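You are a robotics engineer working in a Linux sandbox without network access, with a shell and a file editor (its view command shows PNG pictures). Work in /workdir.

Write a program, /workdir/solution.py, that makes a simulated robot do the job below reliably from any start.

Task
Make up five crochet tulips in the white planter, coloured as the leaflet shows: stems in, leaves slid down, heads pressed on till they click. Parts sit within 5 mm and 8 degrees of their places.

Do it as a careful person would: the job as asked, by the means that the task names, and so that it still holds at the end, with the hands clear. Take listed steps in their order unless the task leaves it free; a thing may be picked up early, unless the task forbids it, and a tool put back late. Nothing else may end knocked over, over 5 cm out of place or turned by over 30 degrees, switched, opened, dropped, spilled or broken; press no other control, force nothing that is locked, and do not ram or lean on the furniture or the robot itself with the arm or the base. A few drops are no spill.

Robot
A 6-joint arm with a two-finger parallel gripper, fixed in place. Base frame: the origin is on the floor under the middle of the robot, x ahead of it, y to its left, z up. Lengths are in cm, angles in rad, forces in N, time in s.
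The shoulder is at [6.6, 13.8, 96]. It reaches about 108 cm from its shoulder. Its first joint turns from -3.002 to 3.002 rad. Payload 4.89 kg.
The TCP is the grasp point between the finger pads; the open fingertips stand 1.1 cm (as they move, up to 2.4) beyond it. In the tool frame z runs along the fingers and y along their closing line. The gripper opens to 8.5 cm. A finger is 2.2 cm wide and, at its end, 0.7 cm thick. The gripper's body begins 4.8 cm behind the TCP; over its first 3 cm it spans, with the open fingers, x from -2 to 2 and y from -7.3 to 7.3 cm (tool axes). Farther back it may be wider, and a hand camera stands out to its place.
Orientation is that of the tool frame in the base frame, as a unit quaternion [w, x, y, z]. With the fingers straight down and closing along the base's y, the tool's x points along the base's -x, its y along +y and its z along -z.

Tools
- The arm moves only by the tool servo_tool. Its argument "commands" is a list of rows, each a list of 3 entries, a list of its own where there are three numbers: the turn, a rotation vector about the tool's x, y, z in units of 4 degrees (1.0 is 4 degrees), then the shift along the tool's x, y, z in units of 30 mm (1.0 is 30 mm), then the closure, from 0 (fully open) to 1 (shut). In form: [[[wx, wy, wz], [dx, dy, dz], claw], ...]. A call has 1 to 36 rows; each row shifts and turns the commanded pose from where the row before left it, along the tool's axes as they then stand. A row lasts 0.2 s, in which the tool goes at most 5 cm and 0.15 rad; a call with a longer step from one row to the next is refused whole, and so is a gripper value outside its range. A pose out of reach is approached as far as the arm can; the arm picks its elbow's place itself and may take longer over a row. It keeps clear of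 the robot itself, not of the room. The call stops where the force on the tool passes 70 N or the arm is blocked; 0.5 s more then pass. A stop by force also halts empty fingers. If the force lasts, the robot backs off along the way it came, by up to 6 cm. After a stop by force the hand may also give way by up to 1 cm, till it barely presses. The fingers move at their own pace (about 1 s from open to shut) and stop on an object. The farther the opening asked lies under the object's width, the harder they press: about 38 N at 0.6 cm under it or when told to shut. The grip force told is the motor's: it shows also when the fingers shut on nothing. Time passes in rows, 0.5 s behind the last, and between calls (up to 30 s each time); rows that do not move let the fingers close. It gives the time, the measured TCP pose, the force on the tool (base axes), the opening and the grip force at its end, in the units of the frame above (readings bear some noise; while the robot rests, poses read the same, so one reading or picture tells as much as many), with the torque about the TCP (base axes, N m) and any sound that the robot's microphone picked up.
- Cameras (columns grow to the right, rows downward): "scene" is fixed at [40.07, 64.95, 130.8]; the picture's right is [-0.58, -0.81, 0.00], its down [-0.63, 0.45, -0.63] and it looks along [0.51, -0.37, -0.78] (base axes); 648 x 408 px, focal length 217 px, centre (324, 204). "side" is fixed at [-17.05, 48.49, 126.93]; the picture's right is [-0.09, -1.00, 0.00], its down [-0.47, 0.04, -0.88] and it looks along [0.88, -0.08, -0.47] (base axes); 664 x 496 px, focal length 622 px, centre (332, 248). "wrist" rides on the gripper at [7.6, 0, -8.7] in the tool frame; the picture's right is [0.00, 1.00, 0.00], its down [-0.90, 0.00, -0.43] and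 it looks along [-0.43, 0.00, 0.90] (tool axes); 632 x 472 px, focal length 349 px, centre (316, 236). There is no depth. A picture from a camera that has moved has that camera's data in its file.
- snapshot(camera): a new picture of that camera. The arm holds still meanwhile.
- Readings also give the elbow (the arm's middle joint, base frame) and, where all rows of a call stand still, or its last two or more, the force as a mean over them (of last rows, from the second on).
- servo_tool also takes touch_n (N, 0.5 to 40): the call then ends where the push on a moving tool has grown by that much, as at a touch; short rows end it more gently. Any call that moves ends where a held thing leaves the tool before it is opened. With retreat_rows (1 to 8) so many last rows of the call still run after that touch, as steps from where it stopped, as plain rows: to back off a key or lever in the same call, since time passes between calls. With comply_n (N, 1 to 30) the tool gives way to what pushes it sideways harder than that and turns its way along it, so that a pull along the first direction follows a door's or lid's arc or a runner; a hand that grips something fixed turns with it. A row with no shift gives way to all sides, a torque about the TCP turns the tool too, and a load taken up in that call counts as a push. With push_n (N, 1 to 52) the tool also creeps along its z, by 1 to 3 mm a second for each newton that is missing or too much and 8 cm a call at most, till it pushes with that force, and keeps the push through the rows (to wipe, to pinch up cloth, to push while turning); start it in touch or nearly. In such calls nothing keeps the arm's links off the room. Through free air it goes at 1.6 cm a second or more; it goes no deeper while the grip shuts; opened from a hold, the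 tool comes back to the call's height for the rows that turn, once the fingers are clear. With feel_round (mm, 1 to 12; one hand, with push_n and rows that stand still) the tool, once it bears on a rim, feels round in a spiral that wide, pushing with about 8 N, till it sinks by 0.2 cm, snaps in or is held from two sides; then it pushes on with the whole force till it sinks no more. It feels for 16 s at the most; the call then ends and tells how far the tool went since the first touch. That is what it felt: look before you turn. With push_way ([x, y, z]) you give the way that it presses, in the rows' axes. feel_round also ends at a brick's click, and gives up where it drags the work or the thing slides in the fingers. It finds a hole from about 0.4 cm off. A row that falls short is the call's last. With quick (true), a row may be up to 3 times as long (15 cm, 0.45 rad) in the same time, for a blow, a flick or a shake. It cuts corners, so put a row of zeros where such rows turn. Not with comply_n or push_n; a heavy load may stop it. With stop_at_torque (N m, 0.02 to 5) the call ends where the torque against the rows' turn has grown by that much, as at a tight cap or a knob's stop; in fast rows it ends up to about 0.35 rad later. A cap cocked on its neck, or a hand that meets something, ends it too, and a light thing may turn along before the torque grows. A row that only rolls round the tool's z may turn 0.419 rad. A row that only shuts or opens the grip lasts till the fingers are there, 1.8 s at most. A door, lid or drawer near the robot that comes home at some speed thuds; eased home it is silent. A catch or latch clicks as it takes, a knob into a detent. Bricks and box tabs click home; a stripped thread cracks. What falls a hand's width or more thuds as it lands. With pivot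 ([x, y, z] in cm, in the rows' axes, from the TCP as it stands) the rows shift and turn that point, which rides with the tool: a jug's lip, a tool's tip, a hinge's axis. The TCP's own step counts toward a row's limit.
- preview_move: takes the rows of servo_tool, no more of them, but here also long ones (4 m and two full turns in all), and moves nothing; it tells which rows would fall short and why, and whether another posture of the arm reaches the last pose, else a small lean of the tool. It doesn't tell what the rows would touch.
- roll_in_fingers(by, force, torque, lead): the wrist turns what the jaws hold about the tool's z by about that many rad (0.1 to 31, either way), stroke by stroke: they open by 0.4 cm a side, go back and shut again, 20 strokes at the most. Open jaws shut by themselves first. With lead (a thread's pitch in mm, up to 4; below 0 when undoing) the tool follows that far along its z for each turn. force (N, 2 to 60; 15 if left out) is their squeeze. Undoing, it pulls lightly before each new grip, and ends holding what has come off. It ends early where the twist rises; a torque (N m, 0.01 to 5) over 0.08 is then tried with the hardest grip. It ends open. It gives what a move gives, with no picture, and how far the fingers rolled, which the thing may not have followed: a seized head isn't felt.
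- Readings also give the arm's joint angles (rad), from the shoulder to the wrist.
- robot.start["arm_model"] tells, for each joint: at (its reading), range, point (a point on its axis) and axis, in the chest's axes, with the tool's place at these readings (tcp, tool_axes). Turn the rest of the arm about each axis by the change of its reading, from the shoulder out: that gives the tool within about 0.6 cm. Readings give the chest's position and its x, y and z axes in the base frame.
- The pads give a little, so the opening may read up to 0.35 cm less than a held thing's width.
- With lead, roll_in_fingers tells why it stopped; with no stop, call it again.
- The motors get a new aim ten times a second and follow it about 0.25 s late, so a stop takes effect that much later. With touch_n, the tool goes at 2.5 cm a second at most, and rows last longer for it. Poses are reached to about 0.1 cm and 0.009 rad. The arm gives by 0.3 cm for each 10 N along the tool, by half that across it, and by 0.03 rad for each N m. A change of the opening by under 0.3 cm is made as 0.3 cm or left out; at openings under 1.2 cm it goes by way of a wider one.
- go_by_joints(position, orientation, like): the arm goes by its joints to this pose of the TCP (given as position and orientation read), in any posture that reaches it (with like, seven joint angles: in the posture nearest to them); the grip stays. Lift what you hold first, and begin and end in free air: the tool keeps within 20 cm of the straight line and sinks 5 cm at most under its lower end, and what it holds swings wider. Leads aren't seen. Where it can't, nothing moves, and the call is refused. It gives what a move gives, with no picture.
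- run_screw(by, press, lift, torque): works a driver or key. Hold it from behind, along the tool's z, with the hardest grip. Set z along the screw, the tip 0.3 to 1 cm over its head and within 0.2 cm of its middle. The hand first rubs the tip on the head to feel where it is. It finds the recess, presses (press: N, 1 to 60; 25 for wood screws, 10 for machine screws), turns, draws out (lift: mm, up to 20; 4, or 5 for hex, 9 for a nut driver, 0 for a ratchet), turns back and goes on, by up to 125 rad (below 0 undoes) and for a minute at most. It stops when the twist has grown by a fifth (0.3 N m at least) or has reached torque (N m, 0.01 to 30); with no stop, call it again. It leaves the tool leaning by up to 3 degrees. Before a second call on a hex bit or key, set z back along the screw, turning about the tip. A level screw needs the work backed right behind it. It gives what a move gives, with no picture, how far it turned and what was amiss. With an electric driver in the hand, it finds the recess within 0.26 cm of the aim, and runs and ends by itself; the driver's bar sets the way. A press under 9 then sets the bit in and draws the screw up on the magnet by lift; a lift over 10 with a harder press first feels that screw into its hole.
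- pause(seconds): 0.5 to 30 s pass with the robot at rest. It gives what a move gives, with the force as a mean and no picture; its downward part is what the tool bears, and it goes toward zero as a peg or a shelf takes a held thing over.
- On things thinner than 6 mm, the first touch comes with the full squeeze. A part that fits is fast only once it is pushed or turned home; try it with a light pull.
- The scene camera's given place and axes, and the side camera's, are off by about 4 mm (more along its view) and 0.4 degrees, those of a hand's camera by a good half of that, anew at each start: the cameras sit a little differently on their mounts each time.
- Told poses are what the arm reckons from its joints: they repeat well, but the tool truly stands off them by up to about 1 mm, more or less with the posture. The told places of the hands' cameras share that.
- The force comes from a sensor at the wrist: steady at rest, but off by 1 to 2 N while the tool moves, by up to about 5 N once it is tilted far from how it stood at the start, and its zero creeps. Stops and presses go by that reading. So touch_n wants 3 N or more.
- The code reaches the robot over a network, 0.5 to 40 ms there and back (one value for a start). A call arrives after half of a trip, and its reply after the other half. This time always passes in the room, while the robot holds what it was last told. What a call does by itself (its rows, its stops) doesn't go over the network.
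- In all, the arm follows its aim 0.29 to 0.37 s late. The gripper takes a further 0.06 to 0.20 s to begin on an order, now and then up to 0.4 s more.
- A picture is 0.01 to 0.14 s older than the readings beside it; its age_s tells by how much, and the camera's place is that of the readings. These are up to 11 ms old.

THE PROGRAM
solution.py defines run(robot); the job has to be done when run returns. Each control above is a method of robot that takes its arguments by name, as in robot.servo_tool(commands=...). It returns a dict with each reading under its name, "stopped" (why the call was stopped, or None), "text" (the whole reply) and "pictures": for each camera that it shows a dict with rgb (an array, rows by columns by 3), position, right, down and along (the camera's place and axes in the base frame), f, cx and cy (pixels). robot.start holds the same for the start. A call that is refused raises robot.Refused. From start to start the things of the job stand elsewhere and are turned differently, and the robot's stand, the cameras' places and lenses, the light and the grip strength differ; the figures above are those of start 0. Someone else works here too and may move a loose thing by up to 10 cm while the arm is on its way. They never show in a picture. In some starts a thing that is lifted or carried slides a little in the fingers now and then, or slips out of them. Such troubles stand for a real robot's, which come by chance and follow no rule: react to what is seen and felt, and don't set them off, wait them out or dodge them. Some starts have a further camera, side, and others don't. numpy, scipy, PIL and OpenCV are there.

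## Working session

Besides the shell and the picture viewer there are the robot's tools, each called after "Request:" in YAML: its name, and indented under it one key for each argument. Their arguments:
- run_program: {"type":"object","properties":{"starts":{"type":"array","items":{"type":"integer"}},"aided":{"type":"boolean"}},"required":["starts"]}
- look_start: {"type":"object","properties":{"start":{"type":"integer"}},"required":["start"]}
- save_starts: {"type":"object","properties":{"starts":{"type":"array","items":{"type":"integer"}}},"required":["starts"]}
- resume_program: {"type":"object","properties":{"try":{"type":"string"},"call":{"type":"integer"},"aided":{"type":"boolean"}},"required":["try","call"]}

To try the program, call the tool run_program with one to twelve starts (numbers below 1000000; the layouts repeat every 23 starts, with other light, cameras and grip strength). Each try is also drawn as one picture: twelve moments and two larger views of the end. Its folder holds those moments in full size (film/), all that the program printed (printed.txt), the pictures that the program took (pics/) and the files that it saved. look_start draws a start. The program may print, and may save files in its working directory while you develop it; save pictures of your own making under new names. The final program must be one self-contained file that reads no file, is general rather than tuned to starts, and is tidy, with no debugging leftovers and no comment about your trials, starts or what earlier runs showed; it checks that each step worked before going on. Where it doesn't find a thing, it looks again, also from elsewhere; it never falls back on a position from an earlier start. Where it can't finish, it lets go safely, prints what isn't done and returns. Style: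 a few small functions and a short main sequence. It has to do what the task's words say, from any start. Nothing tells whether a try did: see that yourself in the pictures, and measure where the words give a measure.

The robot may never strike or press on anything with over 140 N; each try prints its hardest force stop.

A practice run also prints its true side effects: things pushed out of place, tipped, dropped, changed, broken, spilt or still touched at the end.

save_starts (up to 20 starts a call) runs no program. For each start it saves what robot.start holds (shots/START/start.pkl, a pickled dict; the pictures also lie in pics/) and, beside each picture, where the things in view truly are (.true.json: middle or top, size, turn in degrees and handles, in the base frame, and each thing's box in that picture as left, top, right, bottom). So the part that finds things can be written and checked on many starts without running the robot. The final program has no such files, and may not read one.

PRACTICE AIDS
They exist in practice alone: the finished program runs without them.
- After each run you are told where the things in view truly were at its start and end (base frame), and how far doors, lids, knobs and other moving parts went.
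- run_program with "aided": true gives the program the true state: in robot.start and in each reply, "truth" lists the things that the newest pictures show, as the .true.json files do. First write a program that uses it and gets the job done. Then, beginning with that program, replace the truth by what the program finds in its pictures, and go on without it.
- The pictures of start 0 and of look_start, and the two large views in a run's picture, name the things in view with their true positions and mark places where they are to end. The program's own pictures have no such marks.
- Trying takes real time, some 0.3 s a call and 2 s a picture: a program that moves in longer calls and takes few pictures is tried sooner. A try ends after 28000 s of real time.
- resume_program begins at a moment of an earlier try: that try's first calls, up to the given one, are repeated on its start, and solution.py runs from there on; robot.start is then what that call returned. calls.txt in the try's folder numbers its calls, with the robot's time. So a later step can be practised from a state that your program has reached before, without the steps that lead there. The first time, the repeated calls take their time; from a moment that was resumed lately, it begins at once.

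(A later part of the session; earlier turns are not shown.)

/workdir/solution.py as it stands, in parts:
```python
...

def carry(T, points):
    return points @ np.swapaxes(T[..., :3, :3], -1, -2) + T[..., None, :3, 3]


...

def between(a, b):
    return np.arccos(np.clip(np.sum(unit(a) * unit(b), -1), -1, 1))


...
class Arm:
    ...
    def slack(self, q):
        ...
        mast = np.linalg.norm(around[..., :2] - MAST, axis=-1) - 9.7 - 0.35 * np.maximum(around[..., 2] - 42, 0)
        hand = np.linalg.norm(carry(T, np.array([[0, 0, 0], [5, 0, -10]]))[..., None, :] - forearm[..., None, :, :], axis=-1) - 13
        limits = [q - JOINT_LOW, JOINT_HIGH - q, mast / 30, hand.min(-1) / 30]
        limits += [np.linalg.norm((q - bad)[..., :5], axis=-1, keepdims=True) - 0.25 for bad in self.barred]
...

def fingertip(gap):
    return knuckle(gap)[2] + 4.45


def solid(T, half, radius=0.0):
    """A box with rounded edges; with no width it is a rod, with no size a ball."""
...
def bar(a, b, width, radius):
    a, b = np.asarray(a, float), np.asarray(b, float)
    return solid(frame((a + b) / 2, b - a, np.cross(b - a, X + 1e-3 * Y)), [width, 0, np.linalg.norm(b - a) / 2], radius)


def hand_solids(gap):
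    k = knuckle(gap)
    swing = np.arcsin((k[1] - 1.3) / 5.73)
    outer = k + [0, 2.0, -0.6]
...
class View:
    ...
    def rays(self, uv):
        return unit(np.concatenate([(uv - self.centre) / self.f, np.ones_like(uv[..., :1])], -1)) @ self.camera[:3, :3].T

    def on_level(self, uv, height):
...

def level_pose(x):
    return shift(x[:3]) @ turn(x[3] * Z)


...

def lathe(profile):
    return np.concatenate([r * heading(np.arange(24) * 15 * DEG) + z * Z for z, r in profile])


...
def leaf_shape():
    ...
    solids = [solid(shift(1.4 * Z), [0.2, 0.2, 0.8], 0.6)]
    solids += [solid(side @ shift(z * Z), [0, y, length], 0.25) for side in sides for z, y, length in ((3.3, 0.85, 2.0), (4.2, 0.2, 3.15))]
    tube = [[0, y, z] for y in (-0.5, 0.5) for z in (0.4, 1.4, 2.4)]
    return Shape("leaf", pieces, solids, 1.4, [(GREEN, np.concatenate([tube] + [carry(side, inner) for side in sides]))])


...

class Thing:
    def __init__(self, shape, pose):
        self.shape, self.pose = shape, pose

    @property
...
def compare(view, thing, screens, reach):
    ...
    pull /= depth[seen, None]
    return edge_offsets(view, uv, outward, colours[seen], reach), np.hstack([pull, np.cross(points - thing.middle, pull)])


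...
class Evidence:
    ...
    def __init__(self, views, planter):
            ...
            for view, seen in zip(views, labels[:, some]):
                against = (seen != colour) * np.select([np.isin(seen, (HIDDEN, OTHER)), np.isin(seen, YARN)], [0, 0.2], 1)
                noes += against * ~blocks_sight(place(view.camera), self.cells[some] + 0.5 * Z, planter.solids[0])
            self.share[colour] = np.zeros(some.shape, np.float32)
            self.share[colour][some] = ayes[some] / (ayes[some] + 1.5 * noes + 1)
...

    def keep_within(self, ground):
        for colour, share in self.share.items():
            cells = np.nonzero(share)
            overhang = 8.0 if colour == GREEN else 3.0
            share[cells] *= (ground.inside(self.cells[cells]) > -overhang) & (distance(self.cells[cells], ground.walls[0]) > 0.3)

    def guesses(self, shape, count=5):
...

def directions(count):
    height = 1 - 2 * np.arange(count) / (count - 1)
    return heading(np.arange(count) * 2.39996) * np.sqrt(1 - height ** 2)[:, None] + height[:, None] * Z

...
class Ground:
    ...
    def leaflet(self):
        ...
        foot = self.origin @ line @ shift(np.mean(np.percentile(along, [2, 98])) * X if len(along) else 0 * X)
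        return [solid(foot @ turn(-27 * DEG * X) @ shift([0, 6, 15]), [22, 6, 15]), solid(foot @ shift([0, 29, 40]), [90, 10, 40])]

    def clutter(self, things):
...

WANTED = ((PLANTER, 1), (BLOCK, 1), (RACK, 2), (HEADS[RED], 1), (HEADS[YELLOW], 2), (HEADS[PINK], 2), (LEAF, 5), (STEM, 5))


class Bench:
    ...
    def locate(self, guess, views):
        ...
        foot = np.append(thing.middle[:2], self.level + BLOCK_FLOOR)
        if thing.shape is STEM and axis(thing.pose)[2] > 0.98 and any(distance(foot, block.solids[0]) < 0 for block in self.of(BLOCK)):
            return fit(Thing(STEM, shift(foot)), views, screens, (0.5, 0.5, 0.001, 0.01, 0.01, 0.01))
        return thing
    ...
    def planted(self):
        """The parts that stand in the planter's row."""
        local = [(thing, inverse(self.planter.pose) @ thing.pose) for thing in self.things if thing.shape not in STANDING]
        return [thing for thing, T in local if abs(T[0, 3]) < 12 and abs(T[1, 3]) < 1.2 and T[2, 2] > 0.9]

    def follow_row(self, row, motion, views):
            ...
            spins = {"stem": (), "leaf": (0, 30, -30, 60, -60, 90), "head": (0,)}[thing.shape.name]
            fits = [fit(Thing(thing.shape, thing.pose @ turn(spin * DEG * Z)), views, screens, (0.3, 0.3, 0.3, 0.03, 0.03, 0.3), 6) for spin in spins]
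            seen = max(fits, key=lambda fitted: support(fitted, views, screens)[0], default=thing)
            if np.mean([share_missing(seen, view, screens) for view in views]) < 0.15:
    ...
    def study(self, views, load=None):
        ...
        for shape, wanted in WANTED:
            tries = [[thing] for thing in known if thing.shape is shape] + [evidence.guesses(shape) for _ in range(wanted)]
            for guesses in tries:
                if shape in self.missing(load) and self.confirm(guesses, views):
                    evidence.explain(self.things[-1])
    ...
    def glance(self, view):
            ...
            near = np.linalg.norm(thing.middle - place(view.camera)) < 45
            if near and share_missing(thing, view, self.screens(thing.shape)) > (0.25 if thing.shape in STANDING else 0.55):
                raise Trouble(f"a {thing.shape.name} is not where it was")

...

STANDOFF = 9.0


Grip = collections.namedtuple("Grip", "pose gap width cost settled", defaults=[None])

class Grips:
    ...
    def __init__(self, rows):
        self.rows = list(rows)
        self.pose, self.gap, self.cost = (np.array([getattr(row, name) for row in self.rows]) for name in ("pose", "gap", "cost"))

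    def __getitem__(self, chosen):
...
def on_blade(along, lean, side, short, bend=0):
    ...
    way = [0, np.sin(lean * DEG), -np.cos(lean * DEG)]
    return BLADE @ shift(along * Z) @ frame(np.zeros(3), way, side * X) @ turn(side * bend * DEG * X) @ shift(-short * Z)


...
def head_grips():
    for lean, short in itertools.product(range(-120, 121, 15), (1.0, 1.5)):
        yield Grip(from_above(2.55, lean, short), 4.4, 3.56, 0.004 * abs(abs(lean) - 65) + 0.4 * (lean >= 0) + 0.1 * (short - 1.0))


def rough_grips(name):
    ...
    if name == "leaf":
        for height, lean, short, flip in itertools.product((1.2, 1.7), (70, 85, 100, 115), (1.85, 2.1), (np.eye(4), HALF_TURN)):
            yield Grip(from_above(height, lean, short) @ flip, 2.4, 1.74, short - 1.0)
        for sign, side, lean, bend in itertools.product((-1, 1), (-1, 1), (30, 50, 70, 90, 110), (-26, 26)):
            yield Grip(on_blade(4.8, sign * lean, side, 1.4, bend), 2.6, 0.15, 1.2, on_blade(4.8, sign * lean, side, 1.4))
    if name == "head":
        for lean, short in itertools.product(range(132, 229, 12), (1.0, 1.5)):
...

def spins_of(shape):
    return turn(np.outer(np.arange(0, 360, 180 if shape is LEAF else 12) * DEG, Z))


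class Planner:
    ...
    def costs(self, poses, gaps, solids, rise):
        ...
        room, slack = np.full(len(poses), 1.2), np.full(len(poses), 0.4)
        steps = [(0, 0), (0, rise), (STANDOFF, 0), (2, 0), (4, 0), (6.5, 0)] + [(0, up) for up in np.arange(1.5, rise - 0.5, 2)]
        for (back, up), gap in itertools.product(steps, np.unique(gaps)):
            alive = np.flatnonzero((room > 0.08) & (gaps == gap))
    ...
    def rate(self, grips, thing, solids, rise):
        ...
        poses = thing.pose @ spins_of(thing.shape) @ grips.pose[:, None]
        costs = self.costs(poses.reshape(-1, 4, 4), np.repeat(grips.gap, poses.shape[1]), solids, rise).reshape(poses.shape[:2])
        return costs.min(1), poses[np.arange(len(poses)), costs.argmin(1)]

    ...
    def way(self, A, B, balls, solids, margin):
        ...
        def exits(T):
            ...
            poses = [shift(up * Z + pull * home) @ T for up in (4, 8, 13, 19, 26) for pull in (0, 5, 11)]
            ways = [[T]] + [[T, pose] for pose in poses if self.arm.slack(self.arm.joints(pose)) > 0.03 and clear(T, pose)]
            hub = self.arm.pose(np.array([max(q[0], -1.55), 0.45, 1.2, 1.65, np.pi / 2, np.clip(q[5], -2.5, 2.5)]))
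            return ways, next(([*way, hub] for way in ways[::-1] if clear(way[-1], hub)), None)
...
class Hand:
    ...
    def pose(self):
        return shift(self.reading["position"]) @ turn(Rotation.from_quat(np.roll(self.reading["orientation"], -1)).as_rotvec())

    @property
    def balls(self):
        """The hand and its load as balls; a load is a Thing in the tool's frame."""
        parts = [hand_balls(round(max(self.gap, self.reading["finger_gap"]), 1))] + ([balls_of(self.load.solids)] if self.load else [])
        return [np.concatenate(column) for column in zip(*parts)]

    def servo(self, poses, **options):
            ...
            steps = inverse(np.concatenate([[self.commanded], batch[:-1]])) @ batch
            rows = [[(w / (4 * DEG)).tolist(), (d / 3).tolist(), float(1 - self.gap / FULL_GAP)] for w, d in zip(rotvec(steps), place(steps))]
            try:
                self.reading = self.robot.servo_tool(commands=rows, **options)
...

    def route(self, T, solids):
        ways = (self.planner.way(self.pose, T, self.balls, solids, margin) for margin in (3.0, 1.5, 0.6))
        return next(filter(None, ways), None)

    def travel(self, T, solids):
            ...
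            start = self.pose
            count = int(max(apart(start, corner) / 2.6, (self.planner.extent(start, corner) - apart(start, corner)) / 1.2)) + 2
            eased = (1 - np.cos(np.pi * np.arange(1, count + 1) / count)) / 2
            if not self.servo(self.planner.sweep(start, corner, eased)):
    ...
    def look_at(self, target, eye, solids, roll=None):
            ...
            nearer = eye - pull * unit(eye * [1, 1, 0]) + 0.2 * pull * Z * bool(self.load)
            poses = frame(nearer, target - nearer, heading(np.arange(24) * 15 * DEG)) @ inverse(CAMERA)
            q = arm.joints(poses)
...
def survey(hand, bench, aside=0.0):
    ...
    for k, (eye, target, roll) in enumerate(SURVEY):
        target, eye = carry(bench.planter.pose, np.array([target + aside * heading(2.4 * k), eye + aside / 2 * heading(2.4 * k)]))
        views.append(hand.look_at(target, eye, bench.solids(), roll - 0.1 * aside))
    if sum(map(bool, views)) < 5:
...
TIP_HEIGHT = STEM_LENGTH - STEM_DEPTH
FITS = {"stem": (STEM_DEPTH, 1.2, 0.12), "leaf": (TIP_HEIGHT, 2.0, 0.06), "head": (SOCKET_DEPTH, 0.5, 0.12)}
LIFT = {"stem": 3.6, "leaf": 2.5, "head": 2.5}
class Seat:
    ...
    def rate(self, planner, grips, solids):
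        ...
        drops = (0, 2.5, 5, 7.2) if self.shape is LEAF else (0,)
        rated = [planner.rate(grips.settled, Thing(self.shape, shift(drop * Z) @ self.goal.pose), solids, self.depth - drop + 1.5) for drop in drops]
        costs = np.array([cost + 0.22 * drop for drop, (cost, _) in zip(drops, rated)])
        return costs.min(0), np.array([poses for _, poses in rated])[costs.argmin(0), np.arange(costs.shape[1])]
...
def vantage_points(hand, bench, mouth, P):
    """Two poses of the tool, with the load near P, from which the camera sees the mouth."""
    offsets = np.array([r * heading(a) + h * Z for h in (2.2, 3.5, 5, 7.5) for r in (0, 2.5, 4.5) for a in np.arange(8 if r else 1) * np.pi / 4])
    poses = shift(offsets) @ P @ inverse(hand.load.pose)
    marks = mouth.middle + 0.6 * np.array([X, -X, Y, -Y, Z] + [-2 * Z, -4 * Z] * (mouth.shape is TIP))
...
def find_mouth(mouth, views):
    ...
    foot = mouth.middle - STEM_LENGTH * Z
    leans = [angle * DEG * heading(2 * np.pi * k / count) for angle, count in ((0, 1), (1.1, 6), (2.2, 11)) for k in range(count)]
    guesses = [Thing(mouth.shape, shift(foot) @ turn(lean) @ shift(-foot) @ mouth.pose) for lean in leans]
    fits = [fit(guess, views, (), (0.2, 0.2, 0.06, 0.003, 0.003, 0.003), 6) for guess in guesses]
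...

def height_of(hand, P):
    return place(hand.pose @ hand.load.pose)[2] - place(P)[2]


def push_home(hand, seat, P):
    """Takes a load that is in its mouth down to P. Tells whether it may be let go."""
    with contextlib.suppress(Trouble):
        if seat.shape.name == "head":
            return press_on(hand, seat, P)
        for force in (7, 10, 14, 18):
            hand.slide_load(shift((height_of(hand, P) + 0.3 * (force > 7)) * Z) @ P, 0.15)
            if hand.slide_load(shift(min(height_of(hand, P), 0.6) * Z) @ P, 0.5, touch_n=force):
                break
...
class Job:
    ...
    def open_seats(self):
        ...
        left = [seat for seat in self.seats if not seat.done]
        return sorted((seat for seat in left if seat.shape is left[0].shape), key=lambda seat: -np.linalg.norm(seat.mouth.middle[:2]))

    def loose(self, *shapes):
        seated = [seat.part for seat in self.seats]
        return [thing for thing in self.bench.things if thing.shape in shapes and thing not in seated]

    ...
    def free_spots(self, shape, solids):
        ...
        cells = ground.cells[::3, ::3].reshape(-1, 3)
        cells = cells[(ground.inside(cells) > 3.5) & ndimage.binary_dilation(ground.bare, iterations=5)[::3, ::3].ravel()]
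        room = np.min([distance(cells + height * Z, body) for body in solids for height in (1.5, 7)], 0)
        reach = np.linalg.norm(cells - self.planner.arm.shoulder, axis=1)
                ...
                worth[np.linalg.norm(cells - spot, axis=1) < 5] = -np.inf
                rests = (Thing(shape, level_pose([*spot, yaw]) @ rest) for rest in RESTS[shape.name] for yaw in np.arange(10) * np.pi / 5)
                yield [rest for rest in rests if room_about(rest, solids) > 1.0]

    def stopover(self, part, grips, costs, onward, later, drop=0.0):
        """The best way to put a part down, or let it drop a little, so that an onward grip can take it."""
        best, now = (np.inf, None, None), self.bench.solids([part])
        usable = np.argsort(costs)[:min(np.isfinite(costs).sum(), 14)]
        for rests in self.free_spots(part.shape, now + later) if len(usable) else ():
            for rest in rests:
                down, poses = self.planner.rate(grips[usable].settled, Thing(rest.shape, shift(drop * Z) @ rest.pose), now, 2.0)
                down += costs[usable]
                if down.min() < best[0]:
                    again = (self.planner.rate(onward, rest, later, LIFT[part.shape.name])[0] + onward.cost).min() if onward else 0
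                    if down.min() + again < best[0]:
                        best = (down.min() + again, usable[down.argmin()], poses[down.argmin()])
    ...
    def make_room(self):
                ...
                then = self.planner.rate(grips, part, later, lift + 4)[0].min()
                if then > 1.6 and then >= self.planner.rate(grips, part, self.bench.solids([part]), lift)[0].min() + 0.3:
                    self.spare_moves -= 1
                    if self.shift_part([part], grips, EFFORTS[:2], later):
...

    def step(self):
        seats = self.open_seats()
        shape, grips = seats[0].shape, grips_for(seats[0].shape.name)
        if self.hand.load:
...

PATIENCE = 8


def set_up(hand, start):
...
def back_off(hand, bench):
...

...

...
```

```bash
cd /workdir && export OMP_NUM_THREADS=1 OPENBLAS_NUM_THREADS=1 && cp -r src src_bak1 && (python sim.py 1 13 > v/sim_before.txt 2>&1; true) && python - <<'E'
from ed import *
sub('a_geo',
'''        hand = np.linalg.norm(carry(T, np.array([[0, 0, 0], [5, 0, -10]]))[..., None, :] - forearm[..., None, :, :], axis=-1) - 13
''','''        palm = carry(T, np.array([[0, 0, 0], [5, 0, -10]]))
        hand = np.linalg.norm(palm[..., None, :] - forearm[..., None, :, :], axis=-1) - 13
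''',
'''    return solid(frame((a + b) / 2, b - a, np.cross(b - a, X + 1e-3 * Y)), [width, 0, np.linalg.norm(b - a) / 2], radius)
''','''    T = frame((a + b) / 2, b - a, np.cross(b - a, X + 1e-3 * Y))
    return solid(T, [width, 0, np.linalg.norm(b - a) / 2], radius)
''',
'''def fingertip(gap):
    return knuckle(gap)[2] + 4.45


''','',
'''def hand_solids(gap):
''','''def hand_solids(gap):
    """The gripper and its camera in the tool's frame; the first ten solids are the fingers."""
''',
'''def carry(T, points):
''','''def carry(T, points):
    """Points of the frame T, in the frame in which T is given."""
''',
'''def between(a, b):
''','''def between(a, b):
    """The angle between two directions."""
''')
sub('c_view','''        return unit(np.concatenate([(uv - self.centre) / self.f, np.ones_like(uv[..., :1])], -1)) @ self.camera[:3, :3].T
''','''        local = np.concatenate([(uv - self.centre) / self.f, np.ones_like(uv[..., :1])], -1)
        return unit(local) @ self.camera[:3, :3].T
''',
'''def level_pose(x):
''','''def level_pose(x):
    """The upright pose for a place and a turn about the vertical."""
''')
sub('d_parts','''    solids += [solid(side @ shift(z * Z), [0, y, length], 0.25) for side in sides for z, y, length in ((3.3, 0.85, 2.0), (4.2, 0.2, 3.15))]
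''','''    solids += [solid(side @ shift(z * Z), [0, y, length], 0.25)
               for side in sides for z, y, length in ((3.3, 0.85, 2.0), (4.2, 0.2, 3.15))]
''',
'''    return Shape("leaf", pieces, solids, 1.4, [(GREEN, np.concatenate([tube] + [carry(side, inner) for side in sides]))])
''','''    probes = np.concatenate([tube] + [carry(side, inner) for side in sides])
    return Shape("leaf", pieces, solids, 1.4, [(GREEN, probes)])
''',
'''    return edge_offsets(view, uv, outward, colours[seen], reach), np.hstack([pull, np.cross(points - thing.middle, pull)])
''','''    slopes = np.hstack([pull, np.cross(points - thing.middle, pull)])
    return edge_offsets(view, uv, outward, colours[seen], reach), slopes
''',
'''def lathe(profile):
''','''def lathe(profile):
    """Points on a round body, from pairs of height and radius."""
''',
'''class Thing:
''','''class Thing:
    """A shape in a pose."""

''')
sub('e_find','''                against = (seen != colour) * np.select([np.isin(seen, (HIDDEN, OTHER)), np.isin(seen, YARN)], [0, 0.2], 1)
                noes += against * ~blocks_sight(place(view.camera), self.cells[some] + 0.5 * Z, planter.solids[0])
''','''                weight = np.select([np.isin(seen, (HIDDEN, OTHER)), np.isin(seen, YARN)], [0, 0.2], 1)
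                screened = blocks_sight(place(view.camera), self.cells[some] + 0.5 * Z, planter.solids[0])
                noes += weight * (seen != colour) * ~screened
''',
'''            overhang = 8.0 if colour == GREEN else 3.0
            share[cells] *= (ground.inside(self.cells[cells]) > -overhang) & (distance(self.cells[cells], ground.walls[0]) > 0.3)
''','''            points, overhang = self.cells[cells], 8.0 if colour == GREEN else 3.0
            share[cells] *= (ground.inside(points) > -overhang) & (distance(points, ground.walls[0]) > 0.3)
''',
'''    def keep_within(self, ground):
''','''    def keep_within(self, ground):
        """Clears the cells beside the table and on the leaflet."""
''',
'''[22, 6, 15]), solid(foot''','''[22, 6, 15]),
                solid(foot''',
'''(RACK, 2), (HEADS[RED], 1), (HEADS[YELLOW], 2)''','''(RACK, 2),
          (HEADS[RED], 1), (HEADS[YELLOW], 2)''',
'''        if thing.shape is STEM and axis(thing.pose)[2] > 0.98 and any(distance(foot, block.solids[0]) < 0 for block in self.of(BLOCK)):
''','''        in_block = any(distance(foot, block.solids[0]) < 0 for block in self.of(BLOCK))
        if thing.shape is STEM and axis(thing.pose)[2] > 0.98 and in_block:
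''',
'''        local = [(thing, inverse(self.planter.pose) @ thing.pose) for thing in self.things if thing.shape not in STANDING]
''','''        parts = [thing for thing in self.things if thing.shape not in STANDING]
        local = [(thing, inverse(self.planter.pose) @ thing.pose) for thing in parts]
''',
'''            fits = [fit(Thing(thing.shape, thing.pose @ turn(spin * DEG * Z)), views, screens, (0.3, 0.3, 0.3, 0.03, 0.03, 0.3), 6) for spin in spins]
''','''            guesses = [Thing(thing.shape, thing.pose @ turn(spin * DEG * Z)) for spin in spins]
            fits = [fit(guess, views, screens, (0.3, 0.3, 0.3, 0.03, 0.03, 0.3), 6) for guess in guesses]
''',
'''            tries = [[thing] for thing in known if thing.shape is shape] + [evidence.guesses(shape) for _ in range(wanted)]
            for guesses in tries:
''','''            last_seen = [[thing] for thing in known if thing.shape is shape]
            for guesses in last_seen + [evidence.guesses(shape) for _ in range(wanted)]:
''',
'''            if near and share_missing(thing, view, self.screens(thing.shape)) > (0.25 if thing.shape in STANDING else 0.55):
''','''            allowed = 0.25 if thing.shape in STANDING else 0.55
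            if near and share_missing(thing, view, self.screens(thing.shape)) > allowed:
''',
'''def directions(count):
''','''def directions(count):
    """Directions spread evenly over the sphere."""
''')
sub('f_plan','''        self.pose, self.gap, self.cost = (np.array([getattr(row, name) for row in self.rows]) for name in ("pose", "gap", "cost"))
''','''        self.pose = np.array([row.pose for row in self.rows])
        self.gap = np.array([row.gap for row in self.rows])
        self.cost = np.array([row.cost for row in self.rows])
''',
'''    return BLADE @ shift(along * Z) @ frame(np.zeros(3), way, side * X) @ turn(side * bend * DEG * X) @ shift(-short * Z)
''','''    return BLADE @ frame(along * Z, way, side * X) @ turn(side * bend * DEG * X) @ shift(-short * Z)
''',
'''        yield Grip(from_above(2.55, lean, short), 4.4, 3.56, 0.004 * abs(abs(lean) - 65) + 0.4 * (lean >= 0) + 0.1 * (short - 1.0))
''','''        cost = 0.004 * abs(abs(lean) - 65) + 0.4 * (lean >= 0) + 0.1 * (short - 1.0)
        yield Grip(from_above(2.55, lean, short), 4.4, 3.56, cost)
''',
'''        for height, lean, short, flip in itertools.product((1.2, 1.7), (70, 85, 100, 115), (1.85, 2.1), (np.eye(4), HALF_TURN)):
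            yield Grip(from_above(height, lean, short) @ flip, 2.4, 1.74, short - 1.0)
''','''        for height, lean, short in itertools.product((1.2, 1.7), (70, 85, 100, 115), (1.85, 2.1)):
            for flip in (np.eye(4), HALF_TURN):
                yield Grip(from_above(height, lean, short) @ flip, 2.4, 1.74, short - 1.0)
''',
'''            yield Grip(on_blade(4.8, sign * lean, side, 1.4, bend), 2.6, 0.15, 1.2, on_blade(4.8, sign * lean, side, 1.4))
''','''            settled = on_blade(4.8, sign * lean, side, 1.4)
            yield Grip(on_blade(4.8, sign * lean, side, 1.4, bend), 2.6, 0.15, 1.2, settled)
''',
'''(6.5, 0)] + [(0, up) for up''','''(6.5, 0)]
        steps += [(0, up) for up''',
'''        costs = self.costs(poses.reshape(-1, 4, 4), np.repeat(grips.gap, poses.shape[1]), solids, rise).reshape(poses.shape[:2])
''','''        gaps = np.repeat(grips.gap, poses.shape[1])
        costs = self.costs(poses.reshape(-1, 4, 4), gaps, solids, rise).reshape(poses.shape[:2])
''',
'''            ways = [[T]] + [[T, pose] for pose in poses if self.arm.slack(self.arm.joints(pose)) > 0.03 and clear(T, pose)]
''','''            poses = [pose for pose in poses if self.arm.slack(self.arm.joints(pose)) > 0.03]
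            ways = [[T]] + [[T, pose] for pose in poses if clear(T, pose)]
''',
'''STANDOFF = 9.0


Grip =''','''STANDOFF = 9.0
Grip =''',
'''def spins_of(shape):
''','''def spins_of(shape):
    """The turns about its own axis that leave a part looking the same."""
''')
sub('g_hand','''        return shift(self.reading["position"]) @ turn(Rotation.from_quat(np.roll(self.reading["orientation"], -1)).as_rotvec())
''','''        orientation = Rotation.from_quat(np.roll(self.reading["orientation"], -1))
        return shift(self.reading["position"]) @ turn(orientation.as_rotvec())
''',
'''        parts = [hand_balls(round(max(self.gap, self.reading["finger_gap"]), 1))] + ([balls_of(self.load.solids)] if self.load else [])
''','''        parts = [hand_balls(round(max(self.gap, self.reading["finger_gap"]), 1))]
        parts += [balls_of(self.load.solids)] if self.load else []
''',
'''float(1 - self.gap / FULL_GAP)] for w, d''','''float(1 - self.gap / FULL_GAP)]
                    for w, d''',
'''            count = int(max(apart(start, corner) / 2.6, (self.planner.extent(start, corner) - apart(start, corner)) / 1.2)) + 2
''','''            length = apart(start, corner)
            count = int(max(length / 2.6, (self.planner.extent(start, corner) - length) / 1.2)) + 2
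''',
'''        target, eye = carry(bench.planter.pose, np.array([target + aside * heading(2.4 * k), eye + aside / 2 * heading(2.4 * k)]))
''','''        offset = aside * heading(2.4 * k)
        target, eye = carry(bench.planter.pose, np.array([target + offset, eye + offset / 2]))
''',
'''    def route(self, T, solids):
''','''    def route(self, T, solids):
        """The corners of a way to a pose, with as wide a margin as can be had, or None."""
''')
sub('h_skills','''        rated = [planner.rate(grips.settled, Thing(self.shape, shift(drop * Z) @ self.goal.pose), solids, self.depth - drop + 1.5) for drop in drops]
''','''        ends = [Thing(self.shape, shift(drop * Z) @ self.goal.pose) for drop in drops]
        rated = [planner.rate(grips.settled, end, solids, self.depth - drop + 1.5) for drop, end in zip(drops, ends)]
''',
'''    offsets = np.array([r * heading(a) + h * Z for h in (2.2, 3.5, 5, 7.5) for r in (0, 2.5, 4.5) for a in np.arange(8 if r else 1) * np.pi / 4])
''','''    offsets = np.concatenate([circle(0, 1), circle(2.5, 8), circle(4.5, 8)])
    offsets = np.concatenate([offsets + height * Z for height in (2.2, 3.5, 5, 7.5)])
''',
'''    leans = [angle * DEG * heading(2 * np.pi * k / count) for angle, count in ((0, 1), (1.1, 6), (2.2, 11)) for k in range(count)]
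''','''    leans = np.concatenate([circle(0, 1), circle(1.1 * DEG, 6), circle(2.2 * DEG, 11)])
''',
'''def height_of(hand, P):
''','''def height_of(hand, P):
    """How far the load is above the pose P."""
''',
'''FITS = {"stem"''','''# How deep a part goes in, how deep it has to be to count as caught, and the spacing of the search for its mouth.
FITS = {"stem"''')
sub('a_geo','''def between(a, b):''','''def circle(radius, count):
    return radius * heading(2 * np.pi * np.arange(count) / count)


def between(a, b):''')
sub('d_parts','''r * heading(np.arange(24) * 15 * DEG) + z * Z''','''circle(r, 24) + z * Z''')
sub('g_hand','''heading(np.arange(24) * 15 * DEG))''','''circle(1, 24))''')
sub('i_job','''        return sorted((seat for seat in left if seat.shape is left[0].shape), key=lambda seat: -np.linalg.norm(seat.mouth.middle[:2]))
''','''        step = [seat for seat in left if seat.shape is left[0].shape]
        return sorted(step, key=lambda seat: -np.linalg.norm(seat.mouth.middle[:2]))
''',
'''        cells = cells[(ground.inside(cells) > 3.5) & ndimage.binary_dilation(ground.bare, iterations=5)[::3, ::3].ravel()]
''','''        bare = ndimage.binary_dilation(ground.bare, iterations=5)[::3, ::3].ravel()
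        cells = cells[bare & (ground.inside(cells) > 3.5)]
''',
'''@ rest) for rest in RESTS[shape.name] for yaw''','''@ rest)
                         for rest in RESTS[shape.name] for yaw''',
'''                down, poses = self.planner.rate(grips[usable].settled, Thing(rest.shape, shift(drop * Z) @ rest.pose), now, 2.0)
''','''                released = Thing(rest.shape, shift(drop * Z) @ rest.pose)
                down, poses = self.planner.rate(grips[usable].settled, released, now, 2.0)
''',
'''                    again = (self.planner.rate(onward, rest, later, LIFT[part.shape.name])[0] + onward.cost).min() if onward else 0
''','''                    again = (self.planner.rate(onward, rest, later, lift)[0] + onward.cost).min() if onward else 0
''',
'''        best, now = (np.inf, None, None), self.bench.solids([part])
''','''        best, now, lift = (np.inf, None, None), self.bench.solids([part]), LIFT[part.shape.name]
''',
'''                if then > 1.6 and then >= self.planner.rate(grips, part, self.bench.solids([part]), lift)[0].min() + 0.3:
''','''                now = self.bench.solids([part])
                if then > 1.6 and then >= self.planner.rate(grips, part, now, lift)[0].min() + 0.3:
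''',
'''    def loose(self, *shapes):
''','''    def loose(self, *shapes):
        """The parts of these shapes that are not on a seat."""
''',
'''    def step(self):
''','''    def step(self):
        """Seats one more part, or does what has to come before that."""
''')
sub('j_main','''        rooms = [planner.clearance(blend(start, end, np.linspace(0.2, 1, 5)), hand.balls, solids, 0.6) @ [1, 1, 1, 1, 3] for end in ends]
''','''        lines = [blend(start, end, np.linspace(0.2, 1, 5)) for end in ends]
        rooms = [planner.clearance(line, hand.balls, solids, 0.6) @ [1, 1, 1, 1, 3] for line in lines]
''')
E
./final.sh; awk 'length>120' solution.py; python sim.py 1 13; cat v/sim_before.txt
```

```text
1720 solution.py
1 [19s] SHIFT-head(1.32) SHIFT-leaf(1.23) s4 s3 s2 s1 s0 l4 l3 l2 l1 SHIFT-leaf(7.45R0.3) l0(-20|0.7,1.0) h2 h3 h1 h4(-60|0.8,2.0) h0(-75|1.1,0.6)
13 [15s] SHIFT-leaf(3.01) s4 s3 s2 s1 s0 l4 l3 l2(20|0.5,1.0) l1 l0(0|0.3,1.5)^2 h2 h3(-60|2.4,2.0) h1(-75|1.1,0.6) h4(45|1.1,0.7) h0
1 [19s] SHIFT-head(1.32) SHIFT-leaf(1.23) s4 s3 s2 s1 s0 l4 l3 l2 l1 SHIFT-leaf(7.45R0.3) l0(-20|0.7,1.0) h2 h3 h1 h4(-60|0.8,2.0) h0(-75|1.1,0.6)
13 [15s] SHIFT-leaf(3.01) s4 s3 s2 s1 s0 l4 l3 l2(20|0.5,1.0) l1 l0(0|0.3,1.5)^2 h2 h3(-60|2.4,2.0) h1(-75|1.1,0.6) h4(45|1.1,0.7) h0
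```

```bash
cd /workdir && python - <<'E'
from ed import *
sub('j_main','PATIENCE = 8\n','PATIENCE = 8\nFAULTS = (Trouble, ValueError, IndexError, cv2.error)\n',
'''        except Trouble as trouble:
            print("Looking again:", trouble)
''','''        except FAULTS as trouble:
            print("Looking again:", trouble)
''',
'''    with contextlib.suppress(Trouble):
        back_off(hand, bench)
        if hand.load:
            job.carry_on([])
    with contextlib.suppress(Trouble):
''','''    for _ in range(3):
        with contextlib.suppress(*FAULTS):
            back_off(hand, bench)
            if hand.load:
                take_stock(hand, bench)
                job.carry_on([])
    with contextlib.suppress(*FAULTS):
''',
'''    except Trouble as trouble:
        print("Nothing is done:", trouble)
''','''    except FAULTS as trouble:
        print("Nothing is done:", trouble)
''')
E
./final.sh; awk 'length>120' solution.py; tail -75 solution.py; cp solution.py final_v1.py
```

```text
1723 solution.py
    bench = Bench(Thing(PLANTER, find_planter(hand, start)))
    hand.planner.level = bench.level
    views = survey(hand, bench)
    bench.planter.pose = calibrate(views, bench.planter.pose)
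    hand.planner.level = bench.level
    balance_colours(views, bench.planter.pose)
    bench.study(views)
    return bench


def take_stock(hand, bench):
    """Looks the table over, and again from other sides while something is missing."""
    views = []
    for aside in (0, 5, -5):
        fresh = survey(hand, bench, aside)
        views += fresh
        for chosen in (fresh, views)[:1 + bool(aside)]:
            bench.study(chosen, hand.load)
            if not bench.missing(hand.load):
                return


def back_off(hand, bench):
    """Takes the hand out of a tight place or an awkward posture, the freest way."""
    start, solids, planner = hand.pose, bench.solids(), hand.planner
    if planner.clearance(start[None], hand.balls, solids)[0] < 1.5:
        inward = unit((planner.arm.shoulder - place(start)) * [1, 1, 0])
        ways = (6 * Z,) if hand.load else (-6 * axis(start), 6 * Z)
        ends = [shift(way + pull * inward) @ start for way in ways for pull in (0, 2, 5, -4)]
        lines = [blend(start, end, np.linspace(0.2, 1, 5)) for end in ends]
        rooms = [planner.clearance(line, hand.balls, solids, 0.6) @ [1, 1, 1, 1, 3] for line in lines]
        hand.slide(ends[np.argmax(rooms)], 0.8, touch_n=10)


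def work(job):
    """Does the job. After any trouble, and at the end, it looks the whole table over."""
    sure = not job.bench.missing()
    while job.setbacks < PATIENCE:
        try:
            if not sure:
                back_off(job.hand, job.bench)
                take_stock(job.hand, job.bench)
                if not job.open_seats():
                    return
            job.advance()
        except FAULTS as trouble:
            print("Looking again:", trouble)
        sure, job.setbacks = False, job.setbacks + 1


def give_up(job):
    """Puts down what the hand still holds, and takes the hand up and away."""
    hand, bench = job.hand, job.bench
    for _ in range(3):
        with contextlib.suppress(*FAULTS):
            back_off(hand, bench)
            if hand.load:
                take_stock(hand, bench)
                job.carry_on([])
    with contextlib.suppress(*FAULTS):
        hand.look_at(bench.planter.middle, carry(bench.planter.pose, np.array([SURVEY[0][0]]))[0], bench.solids())


def run(robot):
    hand = Hand(robot)
    try:
        job = Job(hand, set_up(hand, robot.start))
    except FAULTS as trouble:
        print("Nothing is done:", trouble)
        return
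    work(job)
    undone = [seat for seat in job.seats if not seat.done]
    if undone:
        give_up(job)
        print("Not done:", ", ".join(f"the {seat.shape.name} of tulip {seat.hole + 1}" for seat in undone))
```

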